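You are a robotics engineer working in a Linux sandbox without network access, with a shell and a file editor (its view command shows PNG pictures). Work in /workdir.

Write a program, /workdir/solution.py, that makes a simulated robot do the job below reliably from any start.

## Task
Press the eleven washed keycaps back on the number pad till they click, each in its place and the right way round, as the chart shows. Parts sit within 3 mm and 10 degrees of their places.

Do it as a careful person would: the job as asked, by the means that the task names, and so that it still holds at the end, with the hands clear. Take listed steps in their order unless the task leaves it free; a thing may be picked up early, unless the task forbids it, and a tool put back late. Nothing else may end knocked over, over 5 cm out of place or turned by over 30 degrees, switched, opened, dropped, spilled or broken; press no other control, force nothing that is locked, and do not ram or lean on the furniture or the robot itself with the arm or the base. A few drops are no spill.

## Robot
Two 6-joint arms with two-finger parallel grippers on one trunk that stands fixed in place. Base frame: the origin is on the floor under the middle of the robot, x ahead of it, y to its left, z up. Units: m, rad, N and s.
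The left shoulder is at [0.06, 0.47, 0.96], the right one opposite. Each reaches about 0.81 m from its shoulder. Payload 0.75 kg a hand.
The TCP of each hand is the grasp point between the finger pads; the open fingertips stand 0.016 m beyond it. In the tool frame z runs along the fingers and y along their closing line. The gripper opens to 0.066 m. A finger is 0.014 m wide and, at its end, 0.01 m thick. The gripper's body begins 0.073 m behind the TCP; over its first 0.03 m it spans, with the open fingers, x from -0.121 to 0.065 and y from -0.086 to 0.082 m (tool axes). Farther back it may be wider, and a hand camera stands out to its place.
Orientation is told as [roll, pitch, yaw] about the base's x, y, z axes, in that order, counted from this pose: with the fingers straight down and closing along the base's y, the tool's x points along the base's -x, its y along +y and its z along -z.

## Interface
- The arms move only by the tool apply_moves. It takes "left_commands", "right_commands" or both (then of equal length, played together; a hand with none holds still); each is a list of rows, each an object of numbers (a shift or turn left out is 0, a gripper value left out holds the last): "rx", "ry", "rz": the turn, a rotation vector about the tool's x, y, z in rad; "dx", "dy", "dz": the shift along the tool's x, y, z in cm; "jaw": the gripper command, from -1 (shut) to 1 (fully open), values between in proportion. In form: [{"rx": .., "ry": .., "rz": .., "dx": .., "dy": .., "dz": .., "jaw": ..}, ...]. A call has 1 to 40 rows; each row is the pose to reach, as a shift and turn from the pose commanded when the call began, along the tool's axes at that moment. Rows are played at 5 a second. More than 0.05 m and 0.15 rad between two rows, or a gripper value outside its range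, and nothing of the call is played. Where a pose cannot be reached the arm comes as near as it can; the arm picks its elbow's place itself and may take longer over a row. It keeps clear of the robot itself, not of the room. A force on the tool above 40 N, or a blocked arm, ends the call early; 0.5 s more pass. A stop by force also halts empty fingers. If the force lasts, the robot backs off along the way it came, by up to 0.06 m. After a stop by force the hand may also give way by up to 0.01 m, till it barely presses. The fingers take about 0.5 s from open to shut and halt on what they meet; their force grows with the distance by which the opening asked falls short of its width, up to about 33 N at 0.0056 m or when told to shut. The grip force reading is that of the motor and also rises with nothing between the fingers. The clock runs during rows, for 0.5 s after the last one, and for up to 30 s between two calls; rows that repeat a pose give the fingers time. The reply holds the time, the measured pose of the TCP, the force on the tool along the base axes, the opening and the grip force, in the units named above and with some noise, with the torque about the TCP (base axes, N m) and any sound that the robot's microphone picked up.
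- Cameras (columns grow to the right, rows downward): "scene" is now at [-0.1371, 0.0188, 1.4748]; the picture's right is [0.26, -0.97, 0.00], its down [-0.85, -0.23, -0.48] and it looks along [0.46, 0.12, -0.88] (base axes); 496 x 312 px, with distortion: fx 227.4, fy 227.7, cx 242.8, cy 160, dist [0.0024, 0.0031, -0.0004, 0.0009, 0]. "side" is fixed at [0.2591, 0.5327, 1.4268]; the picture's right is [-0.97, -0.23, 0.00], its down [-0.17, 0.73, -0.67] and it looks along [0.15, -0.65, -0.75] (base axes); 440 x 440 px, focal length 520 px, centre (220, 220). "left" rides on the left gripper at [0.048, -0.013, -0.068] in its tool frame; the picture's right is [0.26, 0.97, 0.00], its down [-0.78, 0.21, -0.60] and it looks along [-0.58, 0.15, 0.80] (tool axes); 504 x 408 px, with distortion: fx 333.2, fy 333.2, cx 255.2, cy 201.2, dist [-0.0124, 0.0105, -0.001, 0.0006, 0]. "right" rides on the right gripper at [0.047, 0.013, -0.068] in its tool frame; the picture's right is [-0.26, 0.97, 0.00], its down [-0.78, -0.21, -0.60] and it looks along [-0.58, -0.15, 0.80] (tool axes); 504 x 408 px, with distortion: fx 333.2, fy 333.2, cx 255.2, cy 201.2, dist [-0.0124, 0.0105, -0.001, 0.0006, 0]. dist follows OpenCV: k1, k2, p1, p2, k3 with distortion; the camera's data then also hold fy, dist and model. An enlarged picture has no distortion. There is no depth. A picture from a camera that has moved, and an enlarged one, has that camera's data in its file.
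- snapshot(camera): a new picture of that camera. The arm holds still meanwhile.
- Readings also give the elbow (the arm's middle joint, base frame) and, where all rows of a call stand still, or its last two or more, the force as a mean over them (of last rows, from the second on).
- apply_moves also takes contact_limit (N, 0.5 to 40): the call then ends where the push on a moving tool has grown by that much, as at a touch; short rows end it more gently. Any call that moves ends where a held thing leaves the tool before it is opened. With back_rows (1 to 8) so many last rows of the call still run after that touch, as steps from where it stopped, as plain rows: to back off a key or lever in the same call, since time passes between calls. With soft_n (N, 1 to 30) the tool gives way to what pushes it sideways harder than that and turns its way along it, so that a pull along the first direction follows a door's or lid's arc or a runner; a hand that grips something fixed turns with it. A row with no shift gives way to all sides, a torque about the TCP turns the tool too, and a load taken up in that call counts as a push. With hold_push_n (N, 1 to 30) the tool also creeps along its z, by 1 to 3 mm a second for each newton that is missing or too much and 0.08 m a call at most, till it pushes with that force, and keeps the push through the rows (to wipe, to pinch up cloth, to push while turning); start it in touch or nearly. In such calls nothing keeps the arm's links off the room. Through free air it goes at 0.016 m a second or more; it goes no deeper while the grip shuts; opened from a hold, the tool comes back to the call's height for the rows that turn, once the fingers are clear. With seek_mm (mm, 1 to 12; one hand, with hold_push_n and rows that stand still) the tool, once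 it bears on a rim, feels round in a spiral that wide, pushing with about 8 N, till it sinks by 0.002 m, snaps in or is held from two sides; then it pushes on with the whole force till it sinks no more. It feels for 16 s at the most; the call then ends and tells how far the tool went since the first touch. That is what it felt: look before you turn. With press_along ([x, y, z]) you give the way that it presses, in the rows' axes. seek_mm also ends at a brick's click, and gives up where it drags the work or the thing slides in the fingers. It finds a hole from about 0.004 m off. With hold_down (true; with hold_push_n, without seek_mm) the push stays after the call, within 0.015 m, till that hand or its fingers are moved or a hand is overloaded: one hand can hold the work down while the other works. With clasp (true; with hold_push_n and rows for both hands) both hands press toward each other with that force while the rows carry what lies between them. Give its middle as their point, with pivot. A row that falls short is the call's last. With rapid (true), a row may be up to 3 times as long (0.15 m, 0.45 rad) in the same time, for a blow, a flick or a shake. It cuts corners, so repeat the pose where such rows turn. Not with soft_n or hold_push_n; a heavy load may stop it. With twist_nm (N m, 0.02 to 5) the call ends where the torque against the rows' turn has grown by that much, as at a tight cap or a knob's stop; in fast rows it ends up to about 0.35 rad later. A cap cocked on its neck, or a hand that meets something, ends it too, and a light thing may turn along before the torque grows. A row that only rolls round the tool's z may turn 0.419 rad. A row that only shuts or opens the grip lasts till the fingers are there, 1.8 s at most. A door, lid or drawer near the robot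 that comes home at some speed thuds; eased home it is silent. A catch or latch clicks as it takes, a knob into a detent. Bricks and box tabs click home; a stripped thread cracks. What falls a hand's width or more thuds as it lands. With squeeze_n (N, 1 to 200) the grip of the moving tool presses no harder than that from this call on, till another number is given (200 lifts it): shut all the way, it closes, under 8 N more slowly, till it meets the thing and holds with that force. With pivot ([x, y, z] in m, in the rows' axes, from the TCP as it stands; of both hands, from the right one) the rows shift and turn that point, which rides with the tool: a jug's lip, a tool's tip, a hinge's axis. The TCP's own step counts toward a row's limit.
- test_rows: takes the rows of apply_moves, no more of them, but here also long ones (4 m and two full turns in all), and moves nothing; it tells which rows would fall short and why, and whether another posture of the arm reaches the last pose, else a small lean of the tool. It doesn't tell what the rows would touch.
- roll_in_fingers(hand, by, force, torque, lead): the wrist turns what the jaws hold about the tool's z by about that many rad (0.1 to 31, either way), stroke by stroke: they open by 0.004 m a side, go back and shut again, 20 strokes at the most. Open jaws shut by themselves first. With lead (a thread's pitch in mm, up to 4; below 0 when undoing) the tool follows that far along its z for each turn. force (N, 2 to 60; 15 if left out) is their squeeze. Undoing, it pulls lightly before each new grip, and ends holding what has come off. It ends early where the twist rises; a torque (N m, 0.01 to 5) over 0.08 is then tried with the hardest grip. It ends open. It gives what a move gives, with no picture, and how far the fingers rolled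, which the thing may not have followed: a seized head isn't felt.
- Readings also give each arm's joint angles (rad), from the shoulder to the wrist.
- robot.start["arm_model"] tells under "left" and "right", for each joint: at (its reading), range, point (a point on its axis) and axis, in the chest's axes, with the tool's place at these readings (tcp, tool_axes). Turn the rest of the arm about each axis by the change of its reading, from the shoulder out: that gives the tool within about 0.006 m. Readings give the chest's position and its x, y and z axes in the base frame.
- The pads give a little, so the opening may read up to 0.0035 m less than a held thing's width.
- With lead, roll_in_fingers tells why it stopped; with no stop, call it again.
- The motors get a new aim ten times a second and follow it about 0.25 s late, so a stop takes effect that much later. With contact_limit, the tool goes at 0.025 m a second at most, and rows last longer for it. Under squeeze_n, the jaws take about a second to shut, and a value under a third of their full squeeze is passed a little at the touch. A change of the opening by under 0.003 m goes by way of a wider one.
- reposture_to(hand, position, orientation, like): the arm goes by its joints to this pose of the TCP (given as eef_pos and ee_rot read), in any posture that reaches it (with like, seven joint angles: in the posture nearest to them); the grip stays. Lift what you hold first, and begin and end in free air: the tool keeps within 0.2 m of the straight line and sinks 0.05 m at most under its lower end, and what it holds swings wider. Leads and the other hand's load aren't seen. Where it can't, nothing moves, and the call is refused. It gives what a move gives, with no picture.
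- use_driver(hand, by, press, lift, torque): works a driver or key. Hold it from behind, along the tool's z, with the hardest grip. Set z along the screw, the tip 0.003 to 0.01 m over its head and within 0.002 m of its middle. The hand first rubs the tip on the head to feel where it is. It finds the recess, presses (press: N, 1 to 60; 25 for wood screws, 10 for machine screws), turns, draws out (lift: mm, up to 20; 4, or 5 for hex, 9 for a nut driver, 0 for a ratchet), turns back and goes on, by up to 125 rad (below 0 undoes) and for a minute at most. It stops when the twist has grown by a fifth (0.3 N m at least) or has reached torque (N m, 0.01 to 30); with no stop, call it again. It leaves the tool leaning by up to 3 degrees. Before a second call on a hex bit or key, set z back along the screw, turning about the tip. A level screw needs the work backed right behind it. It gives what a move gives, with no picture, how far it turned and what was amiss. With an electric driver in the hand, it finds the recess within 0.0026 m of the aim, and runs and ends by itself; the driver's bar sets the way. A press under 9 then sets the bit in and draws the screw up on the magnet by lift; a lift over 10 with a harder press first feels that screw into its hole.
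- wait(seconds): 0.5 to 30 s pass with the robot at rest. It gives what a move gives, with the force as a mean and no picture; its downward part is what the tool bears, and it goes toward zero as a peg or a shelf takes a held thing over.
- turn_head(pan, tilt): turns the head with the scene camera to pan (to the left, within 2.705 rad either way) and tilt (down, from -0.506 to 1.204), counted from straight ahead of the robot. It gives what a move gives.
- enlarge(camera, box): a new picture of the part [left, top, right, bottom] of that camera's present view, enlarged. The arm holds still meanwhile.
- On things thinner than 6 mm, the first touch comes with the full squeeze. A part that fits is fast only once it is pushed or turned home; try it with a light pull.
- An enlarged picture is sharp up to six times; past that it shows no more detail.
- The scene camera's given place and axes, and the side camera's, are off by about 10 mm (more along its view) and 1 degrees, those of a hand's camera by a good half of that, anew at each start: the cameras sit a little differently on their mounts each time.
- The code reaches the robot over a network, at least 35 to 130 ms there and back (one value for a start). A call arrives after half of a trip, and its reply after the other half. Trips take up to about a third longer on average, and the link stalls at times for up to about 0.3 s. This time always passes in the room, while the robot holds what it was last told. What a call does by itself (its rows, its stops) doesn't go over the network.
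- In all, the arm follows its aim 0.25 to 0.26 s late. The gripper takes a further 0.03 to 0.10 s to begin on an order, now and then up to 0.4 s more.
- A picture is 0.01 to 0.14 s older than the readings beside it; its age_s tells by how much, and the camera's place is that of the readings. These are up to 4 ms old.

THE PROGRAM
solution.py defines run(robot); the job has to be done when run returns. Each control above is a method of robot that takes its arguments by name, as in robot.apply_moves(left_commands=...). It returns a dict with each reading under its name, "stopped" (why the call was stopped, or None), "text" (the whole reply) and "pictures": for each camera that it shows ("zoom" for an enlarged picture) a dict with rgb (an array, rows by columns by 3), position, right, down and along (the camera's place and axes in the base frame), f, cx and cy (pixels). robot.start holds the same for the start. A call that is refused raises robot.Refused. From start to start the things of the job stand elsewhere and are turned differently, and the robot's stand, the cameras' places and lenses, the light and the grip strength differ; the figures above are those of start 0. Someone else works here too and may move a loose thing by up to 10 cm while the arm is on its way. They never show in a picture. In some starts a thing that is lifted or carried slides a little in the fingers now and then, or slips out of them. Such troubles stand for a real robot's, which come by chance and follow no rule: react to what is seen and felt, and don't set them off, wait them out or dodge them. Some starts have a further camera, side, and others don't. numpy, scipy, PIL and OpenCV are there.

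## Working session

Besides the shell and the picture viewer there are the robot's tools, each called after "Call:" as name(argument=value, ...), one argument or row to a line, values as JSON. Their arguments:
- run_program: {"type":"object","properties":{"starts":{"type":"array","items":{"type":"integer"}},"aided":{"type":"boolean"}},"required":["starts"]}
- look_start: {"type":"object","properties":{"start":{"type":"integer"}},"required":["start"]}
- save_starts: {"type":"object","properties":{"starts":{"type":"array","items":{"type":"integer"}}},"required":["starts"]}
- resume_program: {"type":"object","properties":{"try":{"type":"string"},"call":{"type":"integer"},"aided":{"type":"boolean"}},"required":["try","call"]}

Start 0 reads:
t: 0.0
left_eef_pos: [0.2668, 0.1124, 1.0704]
left_ee_rot: [0.017, 0.01, -0.005]
left_ft_force: [0.3, 0.0, -0.3]
left_torque: [0.01, 0.0, 0.02]
left_width: 0.066
left_finger_force: 0.1
left_joint angles: [1.047, 0.202, 0.0, 1.272, 0.0, 1.686, 1.04]
left_elbow: [0.1201, 0.3693, 1.2414]
right_eef_pos: [0.3789, -0.2521, 1.0237]
right_ee_rot: [-0.012, 0.018, 0.004]
right_ft_force: [0.0, 0.7, 0.5]
right_torque: [-0.01, 0.02, 0.0]
right_width: 0.0658
right_finger_force: 0.1
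right_joint angles: [0.599, 0.11, 0.0, 1.557, 0.0, 1.497, 0.595]
right_elbow: [0.1337, -0.4159, 1.2524]
chest position: [0.0001, 0.0001, 0.9601]
chest axes: [[1.0, 0.0, 0.0], [0.0, 1.0, 0.0], [0.0, 0.0, 1.0]]
head pan, tilt: [0.264, 1.07]
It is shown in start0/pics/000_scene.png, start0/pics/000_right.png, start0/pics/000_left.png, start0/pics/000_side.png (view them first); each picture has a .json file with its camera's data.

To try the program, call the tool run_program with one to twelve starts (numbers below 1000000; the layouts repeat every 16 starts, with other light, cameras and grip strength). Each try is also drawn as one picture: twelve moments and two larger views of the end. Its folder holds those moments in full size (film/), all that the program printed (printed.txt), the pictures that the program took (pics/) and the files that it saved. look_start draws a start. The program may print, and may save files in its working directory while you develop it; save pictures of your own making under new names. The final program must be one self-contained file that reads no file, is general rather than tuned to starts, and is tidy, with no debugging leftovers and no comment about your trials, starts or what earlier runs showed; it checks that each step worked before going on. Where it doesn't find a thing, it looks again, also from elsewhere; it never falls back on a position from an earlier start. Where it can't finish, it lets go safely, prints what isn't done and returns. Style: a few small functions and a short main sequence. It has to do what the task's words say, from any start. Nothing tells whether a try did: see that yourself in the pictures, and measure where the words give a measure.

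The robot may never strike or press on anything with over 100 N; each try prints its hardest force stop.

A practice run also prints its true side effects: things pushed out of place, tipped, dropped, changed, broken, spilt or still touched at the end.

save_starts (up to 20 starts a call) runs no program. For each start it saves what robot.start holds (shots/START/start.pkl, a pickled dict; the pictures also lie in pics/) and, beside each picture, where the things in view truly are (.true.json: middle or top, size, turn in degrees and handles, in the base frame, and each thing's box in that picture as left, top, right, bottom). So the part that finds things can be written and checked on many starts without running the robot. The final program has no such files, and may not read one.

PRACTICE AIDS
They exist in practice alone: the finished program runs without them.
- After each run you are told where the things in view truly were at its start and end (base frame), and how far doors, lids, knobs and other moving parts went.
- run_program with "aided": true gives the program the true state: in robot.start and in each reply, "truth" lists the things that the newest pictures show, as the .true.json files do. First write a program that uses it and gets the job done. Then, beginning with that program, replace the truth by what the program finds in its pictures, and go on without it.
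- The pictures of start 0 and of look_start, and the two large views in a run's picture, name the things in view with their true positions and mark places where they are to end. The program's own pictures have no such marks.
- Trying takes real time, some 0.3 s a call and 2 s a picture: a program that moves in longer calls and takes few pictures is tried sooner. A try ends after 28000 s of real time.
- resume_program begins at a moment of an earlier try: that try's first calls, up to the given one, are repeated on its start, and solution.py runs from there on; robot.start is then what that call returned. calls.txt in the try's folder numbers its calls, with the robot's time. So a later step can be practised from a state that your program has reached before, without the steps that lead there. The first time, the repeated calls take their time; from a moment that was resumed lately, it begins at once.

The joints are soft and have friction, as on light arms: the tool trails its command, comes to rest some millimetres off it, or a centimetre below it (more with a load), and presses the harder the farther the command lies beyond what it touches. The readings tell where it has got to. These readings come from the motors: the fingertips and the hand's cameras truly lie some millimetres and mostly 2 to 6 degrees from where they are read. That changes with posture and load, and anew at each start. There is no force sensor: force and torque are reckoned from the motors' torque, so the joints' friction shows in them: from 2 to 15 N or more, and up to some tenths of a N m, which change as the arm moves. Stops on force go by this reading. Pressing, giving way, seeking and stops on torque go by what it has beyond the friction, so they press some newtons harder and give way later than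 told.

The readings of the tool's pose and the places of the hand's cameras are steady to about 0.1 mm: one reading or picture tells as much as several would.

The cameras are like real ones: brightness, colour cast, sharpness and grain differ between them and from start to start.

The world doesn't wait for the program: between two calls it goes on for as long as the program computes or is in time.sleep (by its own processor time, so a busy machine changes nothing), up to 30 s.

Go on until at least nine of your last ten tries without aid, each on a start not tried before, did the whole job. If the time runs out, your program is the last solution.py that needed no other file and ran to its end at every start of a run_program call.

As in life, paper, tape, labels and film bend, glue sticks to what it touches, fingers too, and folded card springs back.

```bash
cd /workdir; ls -laR . | head -60; cat start0/pics/*.json; nproc; free -g; python3 -V
```

```text
.:
total 16
drwxr-xr-x  4 agent agent 4096 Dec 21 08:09 .
drwxr-xr-x 22 root  root  4096 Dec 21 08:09 ..
drwxr-xr-x  2 agent agent 4096 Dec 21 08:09 pics
drwxr-xr-x  3 agent agent 4096 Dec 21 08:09 start0

./pics:
total 8
drwxr-xr-x 2 agent agent 4096 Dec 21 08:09 .
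drwxr-xr-x 4 agent agent 4096 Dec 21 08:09 ..

./start0:
total 12
drwxr-xr-x 3 agent agent 4096 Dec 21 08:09 .
drwxr-xr-x 4 agent agent 4096 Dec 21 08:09 ..
drwxr-xr-x 2 agent agent 4096 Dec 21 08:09 pics

./start0/pics:
total 1040
drwxr-xr-x 2 agent agent   4096 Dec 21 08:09 .
drwxr-xr-x 3 agent agent   4096 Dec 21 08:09 ..
-rw-r--r-- 1 agent agent    274 Jan  1  1970 000_left.json
-rw-r--r-- 1 agent agent 287255 Jan  1  1970 000_left.png
-rw-r--r-- 1 agent agent    277 Jan  1  1970 000_right.json
-rw-r--r-- 1 agent agent 231224 Jan  1  1970 000_right.png
-rw-r--r-- 1 agent agent    277 Jan  1  1970 000_scene.json
-rw-r--r-- 1 agent agent 225304 Jan  1  1970 000_scene.png
-rw-r--r-- 1 agent agent    199 Jan  1  1970 000_side.json
-rw-r--r-- 1 agent agent 284500 Jan  1  1970 000_side.png
{"position": [0.2217, 0.0992, 1.1388], "right": [-0.2495, 0.9681, 0.0206], "down": [0.7834, 0.1892, 0.592], "along": [0.5693, 0.1638, -0.8056], "f": 333.2, "cx": 255.2, "cy": 201.2, "fy": 333.2, "dist": [-0.0124, 0.0105, -0.001, 0.0006, 0], "model": "radial", "age_s": 0.03}{"position": [0.333, -0.2396, 1.0921], "right": [0.2535, 0.9672, -0.0153], "down": [0.7868, -0.1969, 0.585], "along": [0.5627, -0.1603, -0.8109], "f": 333.2, "cx": 255.2, "cy": 201.2, "fy": 333.2, "dist": [-0.0124, 0.0105, -0.001, 0.0006, 0], "model": "radial", "age_s": 0.031}{"position": [-0.1371, 0.0188, 1.4748], "right": [0.2601, -0.9656, 0.0], "down": [-0.8469, -0.2281, -0.4804], "along": [0.4639, 0.1249, -0.8771], "f": 227.4, "cx": 242.8, "cy": 160.0, "fy": 227.7, "dist": [0.0024, 0.0031, -0.0004, 0.0009, 0], "model": "radial", "age_s": 0.022}{"position": [0.2591, 0.5327, 1.4268], "right": [-0.9731, -0.2304, 0.0], "down": [-0.1718, 0.7257, -0.6663], "along": [0.1535, -0.6483, -0.7457], "f": 519.9, "cx": 220.0, "cy":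 220.0, "age_s": 0.046}2
               total        used        free      shared  buff/cache   available
Mem:               3           0           3           0           0           3
Swap:              0           0           0
Python 3.13.15
```

View /workdir/start0/pics/000_scene.png

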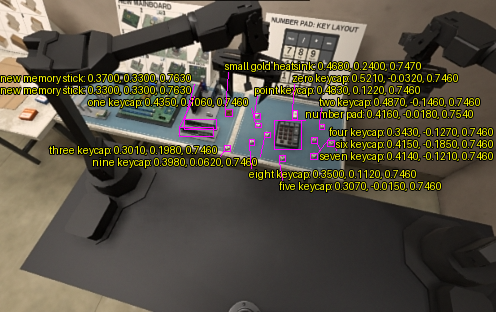

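View /workdir/start0/pics/000_right.png

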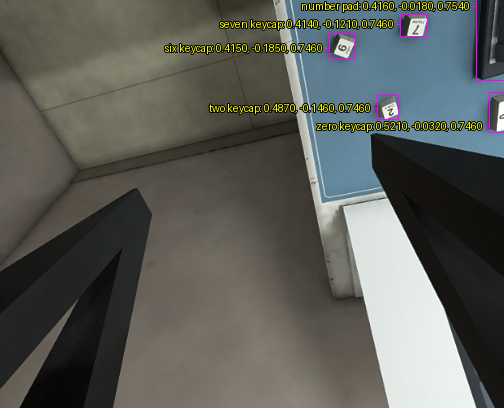

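View /workdir/start0/pics/000_left.png

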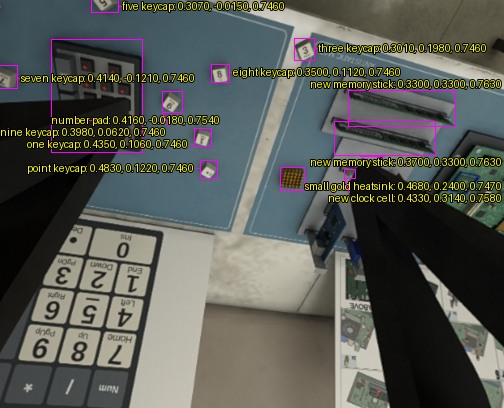

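View /workdir/start0/pics/000_side.png

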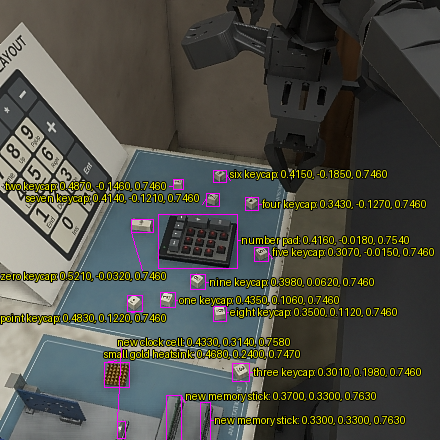

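Call:
save_starts(
  starts=[0,1,2,3,4,5,6,7,8,9,10,11,12,13,14,15],
)

```text
shots/0: start.pkl, pics/000_scene.true.json, pics/000_right.true.json, pics/000_left.true.json, pics/000_side.true.json
shots/1: start.pkl, pics/000_scene.true.json, pics/000_right.true.json, pics/000_left.true.json, pics/000_side.true.json
shots/2: start.pkl, pics/000_scene.true.json, pics/000_right.true.json, pics/000_left.true.json, pics/000_side.true.json
shots/3: start.pkl, pics/000_scene.true.json, pics/000_right.true.json, pics/000_left.true.json, pics/000_side.true.json
shots/4: start.pkl, pics/000_scene.true.json, pics/000_right.true.json, pics/000_left.true.json, pics/000_side.true.json
shots/5: start.pkl, pics/000_scene.true.json, pics/000_right.true.json, pics/000_left.true.json, pics/000_side.true.json
shots/6: start.pkl, pics/000_scene.true.json, pics/000_right.true.json, pics/000_left.true.json, pics/000_side.true.json
shots/7: start.pkl, pics/000_scene.true.json, pics/000_right.true.json, pics/000_left.true.json, pics/000_side.true.json
shots/8: start.pkl, pics/000_scene.true.json, pics/000_right.true.json, pics/000_left.true.json, pics/000_side.true.json
shots/9: start.pkl, pics/000_scene.true.json, pics/000_right.true.json, pics/000_left.true.json, pics/000_side.true.json
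shots/10: start.pkl, pics/000_scene.true.json, pics/000_right.true.json, pics/000_left.true.json, pics/000_side.true.json
shots/11: start.pkl, pics/000_scene.true.json, pics/000_right.true.json, pics/000_left.true.json, pics/000_side.true.json
shots/12: start.pkl, pics/000_scene.true.json, pics/000_right.true.json, pics/000_left.true.json, pics/000_side.true.json
shots/13: start.pkl, pics/000_scene.true.json, pics/000_right.true.json, pics/000_left.true.json, pics/000_side.true.json
shots/14: start.pkl, pics/000_scene.true.json, pics/000_right.true.json, pics/000_left.true.json, pics/000_side.true.json
shots/15: start.pkl, pics/000_scene.true.json, pics/000_right.true.json, pics/000_left.true.json, pics/000_side.true.json
```

```bash
cd /workdir; pip list 2>/dev/null; which gcc g++ cc; fc-list | head -20
```

```text
which: no gcc in (/usr/local/sbin:/usr/local/bin:/usr/sbin:/usr/bin:/sbin:/bin)
which: no g++ in (/usr/local/sbin:/usr/local/bin:/usr/sbin:/usr/bin:/sbin:/bin)
which: no cc in (/usr/local/sbin:/usr/local/bin:/usr/sbin:/usr/bin:/sbin:/bin)
bash: fc-list: command not found
```

```bash
cd /workdir; ls shots/0 shots/0/pics; cat shots/0/pics/000_scene.true.json; python3 -c "
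import pickle
d=pickle.load(open('shots/0/start.pkl','rb'))
for k,v in d.items():
    if k=='pictures':
        for c,p in v.items(): print(c,{a:(b.shape if a=='rgb' else b) for a,b in p.items()})
    else: print(k,repr(v))
import numpy,scipy,cv2,PIL;print(numpy.__version__,scipy.__version__,cv2.__version__,PIL.__version__)
"; python3 -c "import sys,os;print([os.listdir(p) for p in sys.path if 'site-packages' in p])"
```

```text
shots/0:
pics
start.pkl

shots/0/pics:
000_left.json
000_left.png
000_left.true.json
000_right.json
000_right.png
000_right.true.json
000_scene.json
000_scene.png
000_scene.true.json
000_side.json
000_side.png
000_side.true.json
{"time_s": 0.0, "things": [{"name": "number pad", "centre": [0.416, -0.018, 0.754], "size": [0.092, 0.12, 0.029], "yaw": -87.0, "tilt": 0, "foot_top_z": [0.74, 0.769], "box": [274, 120, 301, 149]}, {"name": "nine keycap", "centre": [0.398, 0.062, 0.746], "size": [0.018, 0.018, 0.012], "yaw": -115.0, "tilt": 0, "foot_top_z": [0.74, 0.751], "box": [264, 132, 270, 137]}, {"name": "eight keycap", "centre": [0.35, 0.112, 0.746], "size": [0.018, 0.018, 0.012], "yaw": 112.0, "tilt": 0, "foot_top_z": [0.74, 0.751], "box": [249, 139, 254, 145]}, {"name": "seven keycap", "centre": [0.414, -0.121, 0.746], "size": [0.018, 0.018, 0.012], "yaw": -104.0, "tilt": 0, "foot_top_z": [0.74, 0.751], "box": [311, 137, 317, 143]}, {"name": "six keycap", "centre": [0.415, -0.185, 0.746], "size": [0.018, 0.018, 0.012], "yaw": 147.0, "tilt": 0, "foot_top_z": [0.74, 0.751], "box": [327, 140, 334, 146]}, {"name": "five keycap", "centre": [0.307, -0.015, 0.746], "size": [0.018, 0.018, 0.012], "yaw": -46.0, "tilt": 0, "foot_top_z": [0.74, 0.751], "box": [279, 155, 285, 161]}, {"name": "four keycap", "centre": [0.343, -0.127, 0.746], "size": [0.018, 0.018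, 0.012], "yaw": -34.0, "tilt": 0, "foot_top_z": [0.74, 0.751], "box": [310, 153, 317, 159]}, {"name": "three keycap", "centre": [0.301, 0.198, 0.746], "size": [0.018, 0.018, 0.012], "yaw": 132.0, "tilt": 0, "foot_top_z": [0.74, 0.751], "box": [224, 145, 230, 151]}, {"name": "two keycap", "centre": [0.487, -0.146, 0.746], "size": [0.018, 0.018, 0.012], "yaw": -79.0, "tilt": 0, "foot_top_z": [0.74, 0.751], "box": [319, 124, 324, 129]}, {"name": "one keycap", "centre": [0.435, 0.106, 0.746], "size": [0.018, 0.018, 0.012], "yaw": -97.0, "tilt": 0, "foot_top_z": [0.74, 0.751], "box": [255, 123, 261, 127]}, {"name": "point keycap", "centre": [0.483, 0.122, 0.746], "size": [0.018, 0.018, 0.012], "yaw": 156.0, "tilt": 0, "foot_top_z": [0.74, 0.751], "box": [254, 113, 260, 119]}, {"name": "zero keycap", "centre": [0.521, -0.032, 0.746], "size": [0.037, 0.018, 0.012], "yaw": -176.0, "tilt": 0, "foot_top_z": [0.74, 0.751], "box": [292, 110, 297, 119]}, {"name": "new memory stick", "centre": [0.33, 0.33, 0.763], "size": [0.133, 0.004, 0.03], "yaw": -90.0, "tilt": 0, "foot_top_z": [0.748, 0.778], "box": [179, 127, 213, 136]}, {"name": "new memory stick", "centre": [0.37, 0.33, 0.763], "size": [0.133, 0.004, 0.03], "yaw": -90.0, "tilt": 0, "foot_top_z": [0.748, 0.778], "box": [184, 119, 216, 129]}, {"name": "small gold heatsink", "centre": [0.468, 0.24, 0.747], "size": [0.028, 0.028, 0.014], "yaw": -82.0, "tilt": 0, "foot_top_z": [0.74, 0.754], "box": [225, 109, 232, 116]}, {"name": "new clock cell", "centre": [0.433, 0.314, 0.758], "size": [0.02, 0.003, 0.02], "yaw": -90.0, "tilt": 7, "foot_top_z": [0.747, 0.769]}]}stopped None
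text 't: 0.0\nleft_eef_pos: [0.2668, 0.1124, 1.0704]\nleft_ee_rot: [0.017, 0.01, -0.005]\nleft_ft_force: [0.3, 0.0, -0.3]\nleft_torque: [0.01, 0.0, 0.02]\nleft_width: 0.066\nleft_finger_force: 0.1\nleft_joint angles: [1.047, 0.202, 0.0, 1.272, 0.0, 1.686, 1.04]\nleft_elbow: [0.1201, 0.3693, 1.2414]\nright_eef_pos: [0.3789, -0.2521, 1.0237]\nright_ee_rot: [-0.012, 0.018, 0.004]\nright_ft_force: [0.0, 0.7, 0.5]\nright_torque: [-0.01, 0.02, 0.0]\nright_width: 0.0658\nright_finger_force: 0.1\nright_joint angles: [0.599, 0.11, 0.0, 1.557, 0.0, 1.497, 0.595]\nright_elbow: [0.1337, -0.4159, 1.2524]\nchest position: [0.0001, 0.0001, 0.9601]\nchest axes: [[1.0, 0.0, 0.0], [0.0, 1.0, 0.0], [0.0, 0.0, 1.0]]\nhead pan, tilt: [0.264, 1.07]'
t 0.0
left_eef_pos [0.2668, 0.1124, 1.0704]
left_ee_rot [0.017, 0.01, -0.005]
left_ft_force [0.3, 0.0, -0.3]
left_torque [0.01, 0.0, 0.02]
left_width 0.066
left_finger_force 0.1
left_joint angles [1.047, 0.202, 0.0, 1.272, 0.0, 1.686, 1.04]
left_elbow [0.1201, 0.3693, 1.2414]
right_eef_pos [0.3789, -0.2521, 1.0237]
right_ee_rot [-0.012, 0.018, 0.004]
right_ft_force [0.0, 0.7, 0.5]
right_torque [-0.01, 0.02, 0.0]
right_width 0.0658
right_finger_force 0.1
right_joint angles [0.599, 0.11, 0.0, 1.557, 0.0, 1.497, 0.595]
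right_elbow [0.1337, -0.4159, 1.2524]
chest position [0.0001, 0.0001, 0.9601]
chest axes [[1.0, 0.0, 0.0], [0.0, 1.0, 0.0], [0.0, 0.0, 1.0]]
head pan, tilt [0.264, 1.07]
scene {'position': array([-0.1371,  0.0188,  1.4748]), 'right': array([ 0.2601, -0.9656,  0.    ]), 'down': array([-0.8469, -0.2281, -0.4804]), 'along': array([ 0.4639,  0.1249, -0.8771]), 'f': 227.4, 'cx': 242.8, 'cy': 160.0, 'fy': 227.7, 'dist': array([ 0.0024,  0.0031, -0.0004,  0.0009,  0.    ]), 'model': 'radial', 'age_s': 0.022, 'rgb': (312, 496, 3)}
right {'position': array([ 0.333 , -0.2396,  1.0921]), 'right': array([ 0.2535,  0.9672, -0.0153]), 'down': array([ 0.7868, -0.1969,  0.585 ]), 'along': array([ 0.5627, -0.1603, -0.8109]), 'f': 333.2, 'cx': 255.2, 'cy': 201.2, 'fy': 333.2, 'dist': array([-0.0124,  0.0105, -0.001 ,  0.0006,  0.    ]), 'model': 'radial', 'age_s': 0.031, 'rgb': (408, 504, 3)}
left {'position': array([0.2217, 0.0992, 1.1388]), 'right': array([-0.2495,  0.9681,  0.0206]), 'down': array([0.7834, 0.1892, 0.592 ]), 'along': array([ 0.5693,  0.1638, -0.8056]), 'f': 333.2, 'cx': 255.2, 'cy': 201.2, 'fy': 333.2, 'dist': array([-0.0124,  0.0105, -0.001 ,  0.0006,  0.    ]), 'model': 'radial', 'age_s': 0.03, 'rgb': (408, 504, 3)}
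side {'position': array([0.2591, 0.5327, 1.4268]), 'right': array([-0.9731, -0.2304,  0.    ]), 'down': array([-0.1718,  0.7257, -0.6663]), 'along': array([ 0.1535, -0.6483, -0.7457]), 'f': 519.9, 'cx': 220.0, 'cy': 220.0, 'age_s': 0.046, 'rgb': (440, 440, 3)}
arm_model {'left': {'at': [1.04632, 0.20316, 0.0, 1.27322, 0.00052, 1.68616, 1.04039], 'range': [[-3.05433, 3.05433], [-1.81514, 1.22173], [0.0, 0.0], [0.03491, 3.10669], [-3.05433, 3.05433], [-1.8326, 2.19911], [-3.05433, 3.05433]], 'point': [[0.06, 0.47, -0.048], [0.06, 0.47, 0.0], [0.06, 0.47, 0.0], [0.1195, 0.3671, 0.2818], [0.2192, 0.1948, 0.3007], [0.2691, 0.1086, 0.3101], [0.2679, 0.1105, 0.2054]], 'axis': [[0.0, 0.0, -1.0], [0.8656, 0.5007, 0.0], [0.0, 0.0, 0.0], [0.8656, 0.5007, 0.0], [-0.4985, 0.8617, -0.0943], [0.8656, 0.5007, -0.0004], [0.0109, -0.018, 0.9998]], 'slides': [False, False, False, False, False, False, False], 'tcp': [0.267, 0.1122, 0.1104], 'tool_axes': [[-0.9999, 0.0052, 0.0102], [0.0054, 0.9998, 0.0179], [-0.0101, 0.018, -0.9998]]}, 'right': {'at': [0.59882, 0.10908, 0.0, 1.55596, 0.0007, 1.49784, 0.59446], 'range': [[-3.05433, 3.05433], [-1.81514, 1.22173], [0.0, 0.0], [0.03491, 3.10669], [-3.05433, 3.05433], [-1.8326, 2.19911], [-3.05433, 3.05433]], 'point': [[0.06, -0.47, -0.0481], [0.06, -0.47, 0.0], [0.06, -0.47, 0.0], [0.1359, -0.4182, 0.2917], [0.3003, -0.306, 0.2729], [0.3826, -0.2499, 0.2635], [0.3807, -0.251, 0.1587]], 'axis': [[0.0, 0.0, 1.0], [-0.5637, 0.826, 0.0], [0.0, 0.0, 0.0], [-0.5637, 0.826, 0.0], [0.8223, 0.5612, -0.0942], [-0.5636, 0.826, 0.0007], [-0.0181, -0.0114, -0.9998]], 'slides': [False, False, False, False, False, False, False], 'tcp': [0.379, -0.2521, 0.0638], 'tool_axes': [[-0.9998, -0.0035, 0.0173], [-0.0037, 0.9999, -0.0114], [-0.0173, -0.0114, -0.9998]]}}
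2.3.5 1.16.1 4.12.0 12.3.0
[['numpy.libs', 'mujoco', 'glfw', 'absl', 'numpy', 'mujoco.libs', 'pyopengl-3.1.10.dist-info', 'scipy', 'scipy-1.16.1.dist-info', 'pillow-12.3.0.dist-info', 'fsspec-2024.12.0.dist-info', 'fsspec', 'numpy-2.3.5.dist-info', 'importlib_resources', 'absl_py-2.2.2.dist-info', 'etils', 'glfw-2.10.0.dist-info', 'OpenGL', 'zipp', 'mujoco-3.10.0.dist-info', '__pycache__', 'PIL', 'pillow.libs', 'etils-1.12.0.dist-info', 'typing_extensions-4.15.0.dist-info', 'typing_extensions.py', 'importlib_resources-6.4.4.dist-info', 'zipp-3.21.0.dist-info', 'scipy.libs']]
```

```bash
cd /workdir; mkdir -p dev out; cat > dev/ov.py <<'E'
import pickle,json,glob,cv2,numpy as np
for s in range(16):
    d=pickle.load(open(f'shots/{s}/start.pkl','rb'))
    th={}
    for f in glob.glob(f'shots/{s}/pics/*.true.json'):
        for t in json.load(open(f))['things']: th[t['name']]=t
    print(s,list(d['pictures']),d['left_eef_pos'],d['right_eef_pos'],d['head pan, tilt'],d['chest position'], d['pictures']['left']['f'],d['pictures']['scene']['f'])
    print('   ',' '.join(f"{n.split()[0]}({t['centre'][0]:.3f},{t['centre'][1]:.3f},{t['centre'][2]:.3f},{t['yaw']:.0f},{t['tilt']})" for n,t in th.items() if 'keycap' in n or 'pad' in n))
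    print('   ',[(n,t['centre']) for n,t in th.items() if not('keycap' in n or 'pad' in n)])
ims=[cv2.imread(f'shots/{s}/pics/000_scene.png') for s in range(16)]
print([i.shape for i in ims])
cv2.imwrite('out/scenes.png',np.vstack([np.hstack(ims[i*4:i*4+4]) for i in range(4)]))
E
python3 dev/ov.py
```

```text
0 ['scene', 'right', 'left', 'side'] [0.2668, 0.1124, 1.0704] [0.3789, -0.2521, 1.0237] [0.264, 1.07] [0.0001, 0.0001, 0.9601] 333.2 227.4
    number(0.416,-0.018,0.754,-87,0) nine(0.398,0.062,0.746,-115,0) eight(0.350,0.112,0.746,112,0) seven(0.414,-0.121,0.746,-104,0) six(0.415,-0.185,0.746,147,0) five(0.307,-0.015,0.746,-46,0) four(0.343,-0.127,0.746,-34,0) three(0.301,0.198,0.746,132,0) two(0.487,-0.146,0.746,-79,0) one(0.435,0.106,0.746,-97,0) point(0.483,0.122,0.746,156,0) zero(0.521,-0.032,0.746,-176,0)
    [('new memory stick', [0.37, 0.33, 0.763]), ('small gold heatsink', [0.468, 0.24, 0.747]), ('new clock cell', [0.433, 0.314, 0.758])]
1 ['scene', 'right', 'left', 'side'] [0.2836, 0.0568, 1.0775] [0.3313, -0.2543, 1.0444] [-0.396, 0.885] [0.0, 0.0001, 0.96] 333.2 206.8
    number(0.511,-0.091,0.754,-100,0) nine(0.474,-0.008,0.746,-157,0) eight(0.597,0.037,0.746,-78,0) seven(0.522,-0.190,0.746,-113,0) six(0.562,-0.315,0.746,10,0) five(0.458,-0.188,0.746,43,0) four(0.425,-0.254,0.746,-57,0) three(0.504,0.087,0.746,-74,0) two(0.476,-0.314,0.746,-10,0) one(0.486,0.042,0.746,147,0) point(0.543,0.021,0.746,-146,0) zero(0.579,-0.199,0.746,-123,0)
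    [('new memory stick', [0.47, 0.23, 0.763]), ('new clock cell', [0.533, 0.214, 0.758]), ('small gold heatsink', [0.568, 0.14, 0.747])]
2 ['scene', 'right', 'left', 'side'] [0.2857, 0.0415, 1.0561] [0.4271, -0.326, 0.9831] [-0.106, 0.991] [-0.0002, 0.0, 0.9598] 333.2 228.0
    number(0.381,-0.097,0.754,-81,0) nine(0.428,0.030,0.746,64,0) eight(0.306,0.074,0.746,-175,0) seven(0.372,-0.202,0.746,171,0) six(0.512,-0.286,0.746,-160,0) five(0.262,-0.054,0.746,64,0) four(0.311,-0.249,0.746,-166,0) three(0.261,0.059,0.746,-129,0) two(0.401,-0.284,0.746,-83,0) one(0.322,0.013,0.746,-134,0) point(0.425,0.088,0.746,-27,0) zero(0.464,-0.269,0.746,-51,0)
    [('new memory stick', [0.32, 0.23, 0.763]), ('small gold heatsink', [0.418, 0.14, 0.747]), ('new clock cell', [0.383, 0.214, 0.758])]
3 ['scene', 'right', 'left', 'side'] [0.3727, 0.1889, 1.0134] [0.3326, -0.1175, 0.9889] [-0.309, 1.087] [-0.0002, -0.0001, 0.9601] 333.2 200.8
    number(0.349,0.018,0.754,-100,0) nine(0.465,0.041,0.746,-143,0) eight(0.274,0.189,0.746,-155,0) seven(0.352,-0.067,0.746,-92,0) six(0.445,-0.011,0.746,88,0) five(0.293,0.145,0.746,90,0) four(0.281,-0.143,0.746,53,0) three(0.364,0.183,0.746,105,0) two(0.246,-0.019,0.746,6,0) one(0.351,0.132,0.746,83,0) point(0.441,0.123,0.746,-76,0) zero(0.453,-0.118,0.746,175,0)
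    [('small gold heatsink', [0.418, 0.29, 0.747]), ('blue network card', [0.472, 0.356, 0.786]), ('new clock cell', [0.383, 0.364, 0.758]), ('key layout chart', [0.619, 0.119, 0.873])]
4 ['scene', 'right', 'left', 'side'] [0.3061, 0.1778, 1.068] [0.3344, -0.1136, 1.0282] [0.276, 1.025] [0.0001, -0.0001, 0.96] 333.2 250.4
    number(0.383,0.025,0.754,-91,0) nine(0.472,0.089,0.746,-156,0) eight(0.432,0.148,0.746,-102,0) seven(0.271,0.031,0.746,143,0) six(0.324,-0.097,0.746,-176,0) five(0.272,0.137,0.746,142,0) four(0.280,-0.011,0.746,94,0) three(0.259,0.227,0.746,-116,0) two(0.402,-0.101,0.746,146,0) one(0.315,0.133,0.746,-77,0) point(0.389,0.202,0.746,-137,0) zero(0.451,-0.092,0.746,109,0)
    [('small gold heatsink', [0.418, 0.29, 0.747]), ('new memory stick', [0.28, 0.38, 0.763]), ('new clock cell', [0.383, 0.364, 0.758])]
5 ['scene', 'right', 'left', 'side'] [0.284, 0.0513, 1.0448] [0.3538, -0.2219, 1.0557] [0.14, 0.958] [0.0, 0.0001, 0.9598] 333.2 244.5
    number(0.446,-0.036,0.754,-66,0) nine(0.473,0.076,0.746,170,0) eight(0.467,0.196,0.746,-163,0) seven(0.502,-0.179,0.746,74,0) six(0.399,-0.129,0.746,4,0) five(0.365,0.092,0.746,-168,0) four(0.412,-0.190,0.746,-174,0) three(0.357,0.174,0.746,22,0) two(0.368,-0.196,0.746,118,0) one(0.489,0.134,0.746,51,0) point(0.531,0.167,0.746,128,0) zero(0.545,-0.150,0.746,91,0)
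    [('new memory stick', [0.42, 0.33, 0.763]), ('small gold heatsink', [0.518, 0.24, 0.747]), ('new clock cell', [0.483, 0.314, 0.758])]
6 ['scene', 'right', 'left', 'side'] [0.4452, 0.3555, 1.0401] [0.2864, -0.0307, 1.0435] [-0.009, 0.972] [-0.0, -0.0001, 0.9601] 333.2 242.3
    number(0.479,0.083,0.754,-94,0) nine(0.463,0.194,0.746,138,0) eight(0.470,0.285,0.746,-85,0) seven(0.427,0.000,0.746,-96,0) six(0.360,-0.051,0.746,-90,0) five(0.416,0.215,0.746,-177,0) four(0.385,0.122,0.746,-10,0) three(0.466,0.358,0.746,-100,0) two(0.405,-0.111,0.746,120,0) one(0.517,0.207,0.746,-90,0) point(0.428,0.288,0.746,-83,0) zero(0.550,-0.017,0.746,90,0)
    [('new memory stick', [0.38, 0.43, 0.763]), ('new clock cell', [0.483, 0.414, 0.758]), ('red graphics card', [0.54, 0.473, 0.786])]
7 ['scene', 'right', 'left', 'side'] [0.3344, 0.1147, 1.0351] [0.3666, -0.1992, 0.9845] [-0.506, 0.84] [-0.0, 0.0001, 0.96] 333.2 197.0
    number(0.374,-0.084,0.754,-94,0) nine(0.400,0.077,0.746,-97,0) eight(0.325,0.068,0.746,-68,0) seven(0.481,-0.091,0.746,-126,0) six(0.315,-0.248,0.746,119,0) five(0.259,-0.013,0.746,-2,0) four(0.261,-0.062,0.746,-121,0) three(0.301,0.158,0.746,177,0) two(0.260,-0.170,0.746,-74,0) one(0.468,-0.020,0.746,-58,0) point(0.450,0.088,0.746,165,0) zero(0.470,-0.162,0.746,-106,0)
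    [('small gold heatsink', [0.418, 0.19, 0.747]), ('new memory stick', [0.28, 0.28, 0.763]), ('new clock cell', [0.383, 0.264, 0.758])]
8 ['scene', 'right', 'left', 'side'] [0.2808, 0.0734, 1.075] [0.4267, -0.2736, 0.9724] [-0.281, 1.068] [-0.0, -0.0001, 0.9601] 333.2 259.8
    number(0.348,-0.070,0.754,-94,0) nine(0.494,-0.005,0.746,107,0) eight(0.371,0.203,0.746,24,0) seven(0.370,-0.169,0.746,-100,0) six(0.275,-0.195,0.746,-54,0) five(0.452,-0.005,0.746,82,0) four(0.323,-0.177,0.746,-55,0) three(0.294,0.157,0.746,131,0) two(0.283,-0.256,0.746,-14,0) one(0.383,0.065,0.746,147,0) point(0.426,0.114,0.746,-109,0) zero(0.496,-0.113,0.746,124,0)
    [('key layout chart', [0.647, -0.044, 0.873]), ('new memory stick', [0.32, 0.28, 0.763]), ('small gold heatsink', [0.418, 0.19, 0.747])]
9 ['scene', 'right', 'left', 'side'] [0.2722, 0.0975, 1.0627] [0.2766, -0.0835, 1.0768] [0.241, 0.904] [0.0001, -0.0001, 0.96] 333.2 242.8
    number(0.368,0.030,0.754,-90,0) nine(0.306,0.118,0.746,-149,0) eight(0.490,0.197,0.746,-55,0) seven(0.264,0.011,0.746,56,0) six(0.319,-0.103,0.746,-154,0) five(0.248,0.079,0.746,17,0) four(0.321,-0.062,0.746,-103,0) three(0.363,0.175,0.746,174,0) two(0.266,-0.055,0.746,112,0) one(0.464,0.020,0.746,-24,0) point(0.502,0.145,0.746,-73,0) zero(0.524,-0.103,0.746,-149,0)
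    [('small gold heatsink', [0.418, 0.29, 0.747]), ('new memory stick', [0.32, 0.38, 0.763]), ('new clock cell', [0.383, 0.364, 0.758])]
10 ['scene', 'right', 'left', 'side'] [0.3233, 0.1426, 1.0439] [0.3187, -0.1521, 1.0116] [-0.066, 0.962] [-0.0, -0.0, 0.9601] 333.2 225.5
    number(0.537,-0.025,0.754,-74,0) nine(0.644,0.074,0.746,94,0) eight(0.421,0.043,0.746,-79,0) seven(0.510,-0.150,0.746,153,0) six(0.500,-0.197,0.746,-57,0) five(0.441,-0.045,0.746,-177,0) four(0.427,-0.096,0.746,17,0) three(0.534,0.174,0.746,-80,0) two(0.422,-0.163,0.746,-44,0) one(0.518,0.101,0.746,-132,0) point(0.486,0.162,0.746,138,0) zero(0.622,-0.135,0.746,150,0)
    [('new memory stick', [0.47, 0.33, 0.763]), ('new clock cell', [0.533, 0.314, 0.758]), ('small gold heatsink', [0.568, 0.24, 0.747])]
11 ['scene', 'right', 'left', 'side'] [0.3512, 0.032, 1.03] [0.4241, -0.3356, 1.0462] [-0.124, 0.82] [-0.0, 0.0001, 0.9599] 333.2 220.0
    number(0.500,-0.156,0.754,-2,0) nine(0.499,-0.036,0.746,-124,0) eight(0.514,0.049,0.746,-136,0) seven(0.370,-0.225,0.746,-46,0) six(0.476,-0.301,0.746,20,0) five(0.313,-0.014,0.746,158,0) four(0.421,-0.161,0.746,78,0) three(0.367,0.105,0.746,71,0) two(0.327,-0.161,0.746,-97,0) one(0.379,-0.094,0.746,-56,0) point(0.558,0.085,0.746,-62,0) zero(0.551,-0.273,0.746,-169,0)
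    [('small gold heatsink', [0.468, 0.14, 0.747]), ('new memory stick', [0.33, 0.23, 0.763]), ('new clock cell', [0.433, 0.214, 0.758])]
12 ['scene', 'right', 'left', 'side'] [0.3212, 0.1478, 1.0348] [0.3712, -0.1893, 1.0059] [-0.037, 0.883] [0.0001, 0.0, 0.9599] 333.2 214.8
    number(0.499,-0.011,0.754,-100,0) nine(0.596,0.126,0.746,-4,0) eight(0.514,0.148,0.746,63,0) seven(0.405,-0.076,0.746,101,0) six(0.454,-0.189,0.746,-60,0) five(0.402,-0.021,0.746,29,0) four(0.373,-0.124,0.746,-27,0) three(0.426,0.208,0.746,-78,0) two(0.505,-0.182,0.746,56,0) one(0.483,0.078,0.746,-155,0) point(0.473,0.220,0.746,108,0) zero(0.531,-0.126,0.746,164,0)
    [('new memory stick', [0.42, 0.33, 0.763]), ('small gold heatsink', [0.518, 0.24, 0.747]), ('new clock cell', [0.483, 0.314, 0.758])]
13 ['scene', 'right', 'left', 'side'] [0.309, 0.1727, 1.0823] [0.3358, -0.1086, 1.0296] [0.136, 0.853] [-0.0002, -0.0, 0.9601] 333.2 248.7
    number(0.418,0.080,0.754,-90,0) nine(0.484,0.241,0.746,-112,0) eight(0.315,0.281,0.746,17,0) seven(0.379,-0.063,0.746,-169,0) six(0.417,-0.119,0.746,148,0) five(0.414,0.256,0.746,25,0) four(0.305,0.096,0.746,-164,0) three(0.456,0.187,0.746,1,0) two(0.336,-0.054,0.746,104,0) one(0.318,0.022,0.746,51,0) point(0.554,0.267,0.746,26,0) zero(0.539,0.107,0.746,55,0)
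    [('small gold heatsink', [0.468, 0.34, 0.747]), ('new memory stick', [0.37, 0.43, 0.763]), ('new clock cell', [0.433, 0.414, 0.758])]
14 ['scene', 'right', 'left', 'side'] [0.3655, 0.2031, 1.0443] [0.3336, -0.1132, 0.9888] [0.527, 0.986] [0.0001, -0.0001, 0.9601] 333.2 216.9
    number(0.420,0.104,0.754,-87,0) nine(0.528,0.227,0.746,-129,0) eight(0.487,0.185,0.746,-119,0) seven(0.471,0.022,0.746,-74,0) six(0.302,0.026,0.746,-145,0) five(0.372,0.215,0.746,-134,0) four(0.379,-0.028,0.746,-134,0) three(0.409,0.308,0.746,-79,0) two(0.475,-0.023,0.746,115,0) one(0.319,0.139,0.746,-87,0) point(0.475,0.257,0.746,-81,0) zero(0.522,-0.021,0.746,-65,0)
    [('small gold heatsink', [0.468, 0.34, 0.747]), ('new memory stick', [0.33, 0.43, 0.763]), ('new clock cell', [0.433, 0.414, 0.758])]
15 ['scene', 'right', 'left', 'side'] [0.4347, 0.269, 1.0126] [0.338, -0.0997, 0.9796] [-0.045, 1.068] [-0.0, -0.0, 0.96] 333.2 229.1
    number(0.366,0.076,0.754,-91,0) nine(0.392,0.156,0.746,-51,0) eight(0.457,0.167,0.746,-166,0) seven(0.504,0.021,0.746,111,0) six(0.406,-0.099,0.746,10,0) five(0.277,0.101,0.746,16,0) four(0.364,-0.067,0.746,148,0) three(0.251,0.198,0.746,76,0) two(0.291,-0.008,0.746,-81,0) one(0.333,0.185,0.746,104,0) point(0.319,0.235,0.746,-162,0) zero(0.364,-0.016,0.746,-172,0)
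    [('blue network card', [0.471, 0.406, 0.786]), ('small gold heatsink', [0.418, 0.34, 0.747]), ('new clock cell', [0.383, 0.414, 0.758]), ('red graphics card', [0.44, 0.473, 0.786])]
[(312, 496, 3), (312, 496, 3), (312, 496, 3), (312, 496, 3), (312, 496, 3), (312, 496, 3), (312, 496, 3), (312, 496, 3), (312, 496, 3), (312, 496, 3), (312, 496, 3), (312, 496, 3), (312, 496, 3), (312, 496, 3), (312, 496, 3), (312, 496, 3)]
```

View /workdir/out/scenes.png

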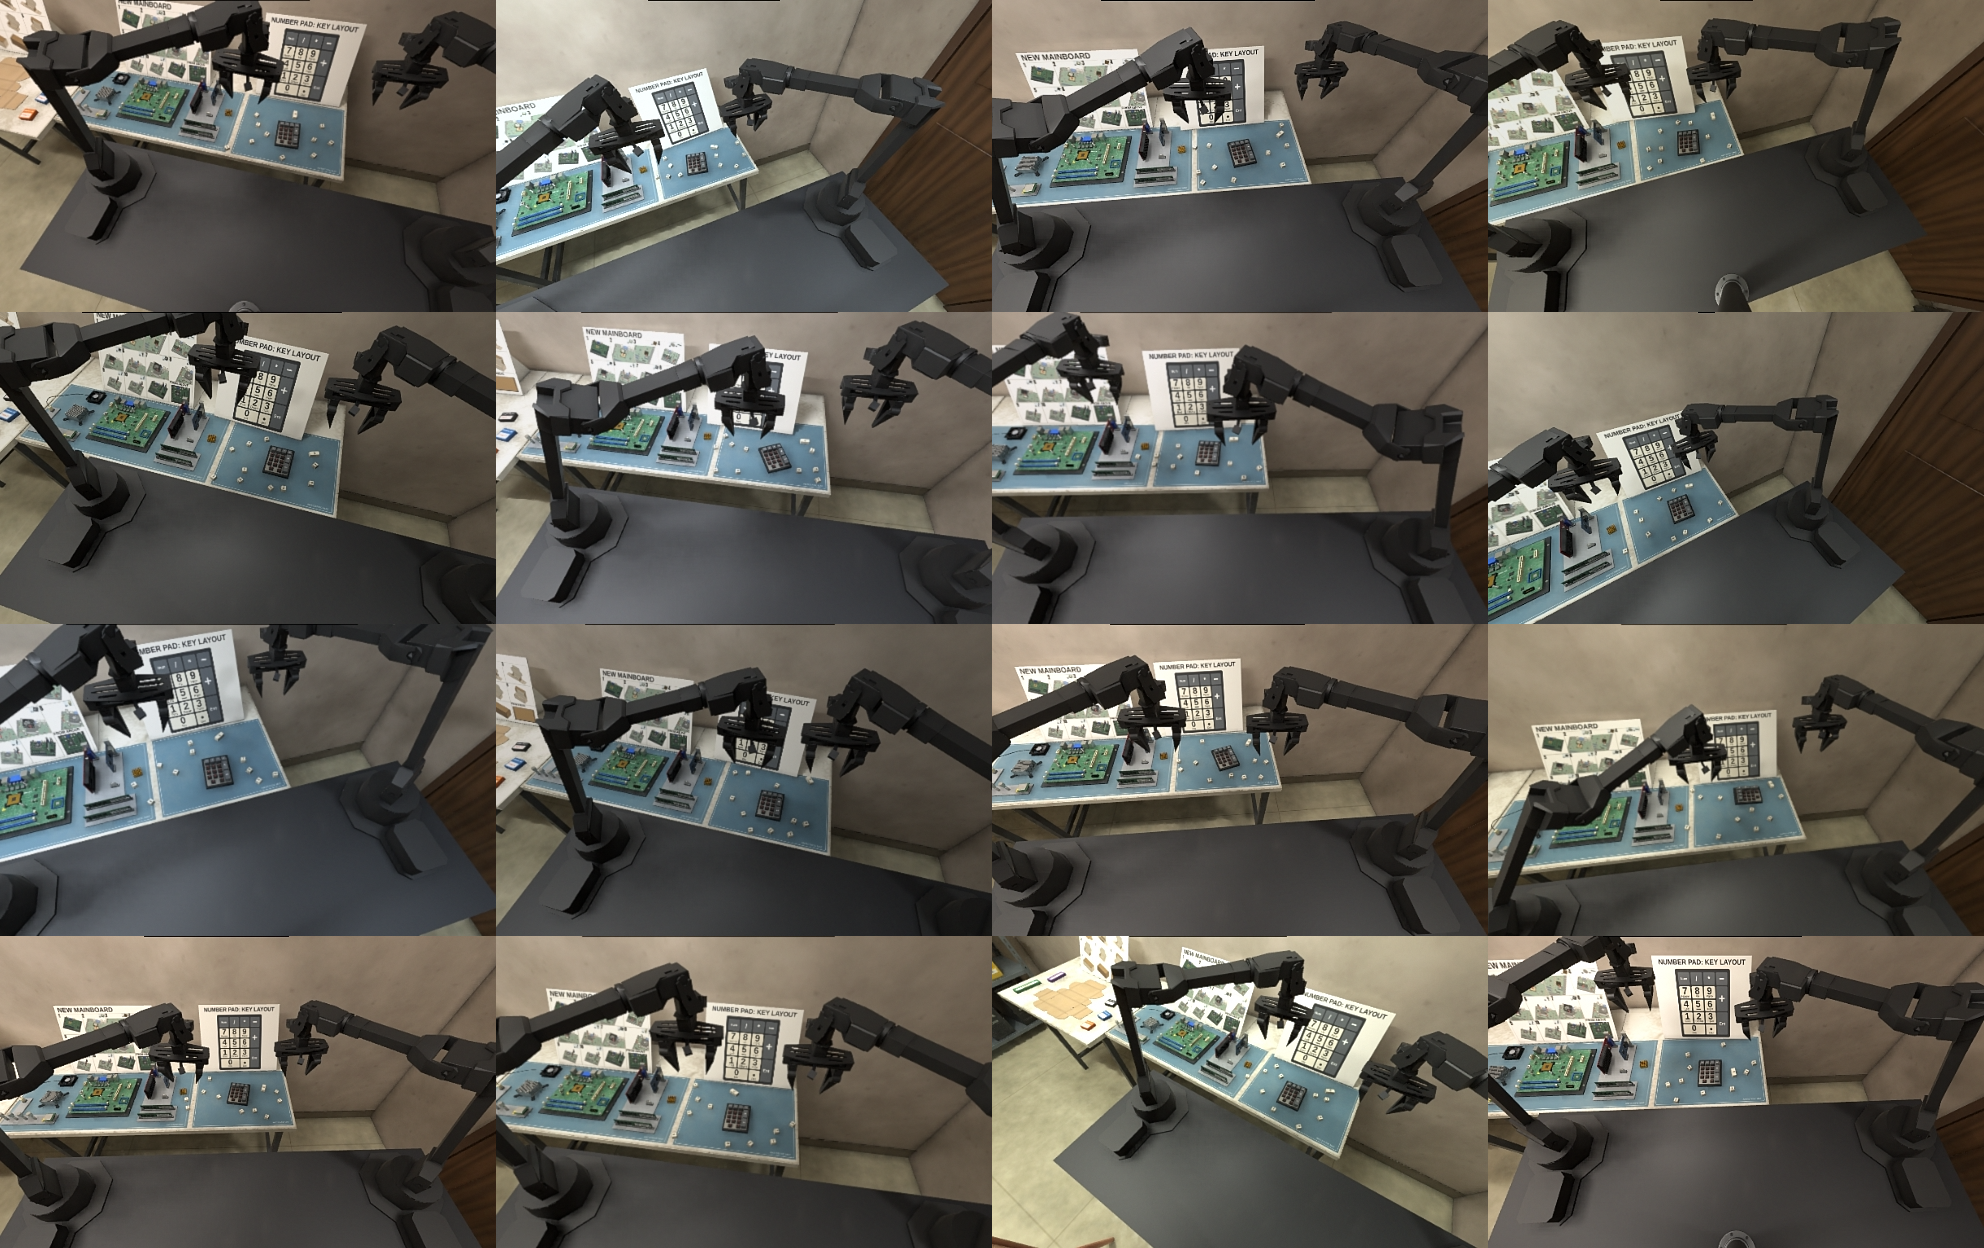

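```bash
cd /workdir; python3 -c "
import cv2,numpy as np
ims=[cv2.imread(f'shots/{s}/pics/000_{c}.png') for s in [0,3,6,11] for c in ['left','right']]
cv2.imwrite('out/h.png',np.vstack([np.hstack(ims[i*4:i*4+4]) for i in range(2)]))
ims=[cv2.imread(f'shots/{s}/pics/000_side.png') for s in [0,3,6,11]]
cv2.imwrite('out/s.png',np.hstack(ims))
"; grep -h -o '"name": "key layout chart[^}]*}' shots/*/pics/*.true.json | head; cat shots/11/pics/000_right.true.json
```

```text
"name": "key layout chart", "centre": [0.619, 0.119, 0.873], "size": [0.36, 0.193, 0.265], "yaw": -98.0, "tilt": 0, "foot_top_z": [0.74, 1.005], "box": [-1, 95, 308, 409]}
"name": "key layout chart", "centre": [0.619, 0.119, 0.873], "size": [0.36, 0.193, 0.265], "yaw": -98.0, "tilt": 0, "foot_top_z": [0.74, 1.005], "box": [361, 138, 512, 409]}
"name": "key layout chart", "centre": [0.619, 0.119, 0.873], "size": [0.36, 0.193, 0.265], "yaw": -98.0, "tilt": 0, "foot_top_z": [0.74, 1.005], "box": [111, 36, 207, 123]}
"name": "key layout chart", "centre": [0.619, 0.119, 0.873], "size": [0.36, 0.193, 0.265], "yaw": -98.0, "tilt": 0, "foot_top_z": [0.74, 1.005], "box": [214, 0, 440, 219]}
"name": "key layout chart", "centre": [0.647, -0.044, 0.873], "size": [0.36, 0.193, 0.265], "yaw": -89.0, "tilt": 0, "foot_top_z": [0.74, 1.005], "box": [48, 204, 251, 409]}
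"name": "key layout chart", "centre": [0.647, -0.044, 0.873], "size": [0.36, 0.193, 0.265], "yaw": -89.0, "tilt": 0, "foot_top_z": [0.74, 1.005], "box": [335, 96, 512, 409]}
"name": "key layout chart", "centre": [0.647, -0.044, 0.873], "size": [0.36, 0.193, 0.265], "yaw": -89.0, "tilt": 0, "foot_top_z": [0.74, 1.005], "box": [134, 5, 245, 117]}
"name": "key layout chart", "centre": [0.647, -0.044, 0.873], "size": [0.36, 0.193, 0.265], "yaw": -89.0, "tilt": 0, "foot_top_z": [0.74, 1.005], "box": [48, 57, 159, 237]}
{"time_s": 0.0, "things": [{"name": "number pad", "centre": [0.5, -0.156, 0.754], "size": [0.092, 0.12, 0.029], "yaw": -2.0, "tilt": 0, "foot_top_z": [0.74, 0.769], "box": [376, -6, 509, 113]}, {"name": "nine keycap", "centre": [0.499, -0.036, 0.746], "size": [0.018, 0.018, 0.012], "yaw": -124.0, "tilt": 0, "foot_top_z": [0.74, 0.751]}, {"name": "eight keycap", "centre": [0.514, 0.049, 0.746], "size": [0.018, 0.018, 0.012], "yaw": -136.0, "tilt": 0, "foot_top_z": [0.74, 0.751]}, {"name": "seven keycap", "centre": [0.37, -0.225, 0.746], "size": [0.018, 0.018, 0.012], "yaw": -46.0, "tilt": 0, "foot_top_z": [0.74, 0.751]}, {"name": "six keycap", "centre": [0.476, -0.301, 0.746], "size": [0.018, 0.018, 0.012], "yaw": 20.0, "tilt": 0, "foot_top_z": [0.74, 0.751], "box": [282, 58, 305, 81]}, {"name": "five keycap", "centre": [0.313, -0.014, 0.746], "size": [0.018, 0.018, 0.012], "yaw": 158.0, "tilt": 0, "foot_top_z": [0.74, 0.751]}, {"name": "four keycap", "centre": [0.421, -0.161, 0.746], "size": [0.018, 0.018, 0.012], "yaw": 78.0, "tilt": 0, "foot_top_z": [0.74, 0.751]}, {"name": "three keycap", "centre": [0.367, 0.105, 0.746], "size": [0.018, 0.018, 0.012], "yaw": 71.0, "tilt": 0, "foot_top_z": [0.74, 0.751]}, {"name": "two keycap", "centre": [0.327, -0.161, 0.746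], "size": [0.018, 0.018, 0.012], "yaw": -97.0, "tilt": 0, "foot_top_z": [0.74, 0.751]}, {"name": "one keycap", "centre": [0.379, -0.094, 0.746], "size": [0.018, 0.018, 0.012], "yaw": -56.0, "tilt": 0, "foot_top_z": [0.74, 0.751]}, {"name": "point keycap", "centre": [0.558, 0.085, 0.746], "size": [0.018, 0.018, 0.012], "yaw": -62.0, "tilt": 0, "foot_top_z": [0.74, 0.751]}, {"name": "zero keycap", "centre": [0.551, -0.273, 0.746], "size": [0.037, 0.018, 0.012], "yaw": -169.0, "tilt": 0, "foot_top_z": [0.74, 0.751], "box": [315, 111, 339, 145]}, {"name": "small gold heatsink", "centre": [0.468, 0.14, 0.747], "size": [0.028, 0.028, 0.014], "yaw": -82.0, "tilt": 0, "foot_top_z": [0.74, 0.754]}, {"name": "new memory stick", "centre": [0.37, 0.23, 0.763], "size": [0.133, 0.004, 0.03], "yaw": -90.0, "tilt": 0, "foot_top_z": [0.748, 0.778]}, {"name": "new memory stick", "centre": [0.33, 0.23, 0.763], "size": [0.133, 0.004, 0.03], "yaw": -90.0, "tilt": 0, "foot_top_z": [0.748, 0.778]}, {"name": "new clock cell", "centre": [0.433, 0.214, 0.758], "size": [0.02, 0.003, 0.02], "yaw": -90.0, "tilt": 7, "foot_top_z": [0.747, 0.769]}]}
```

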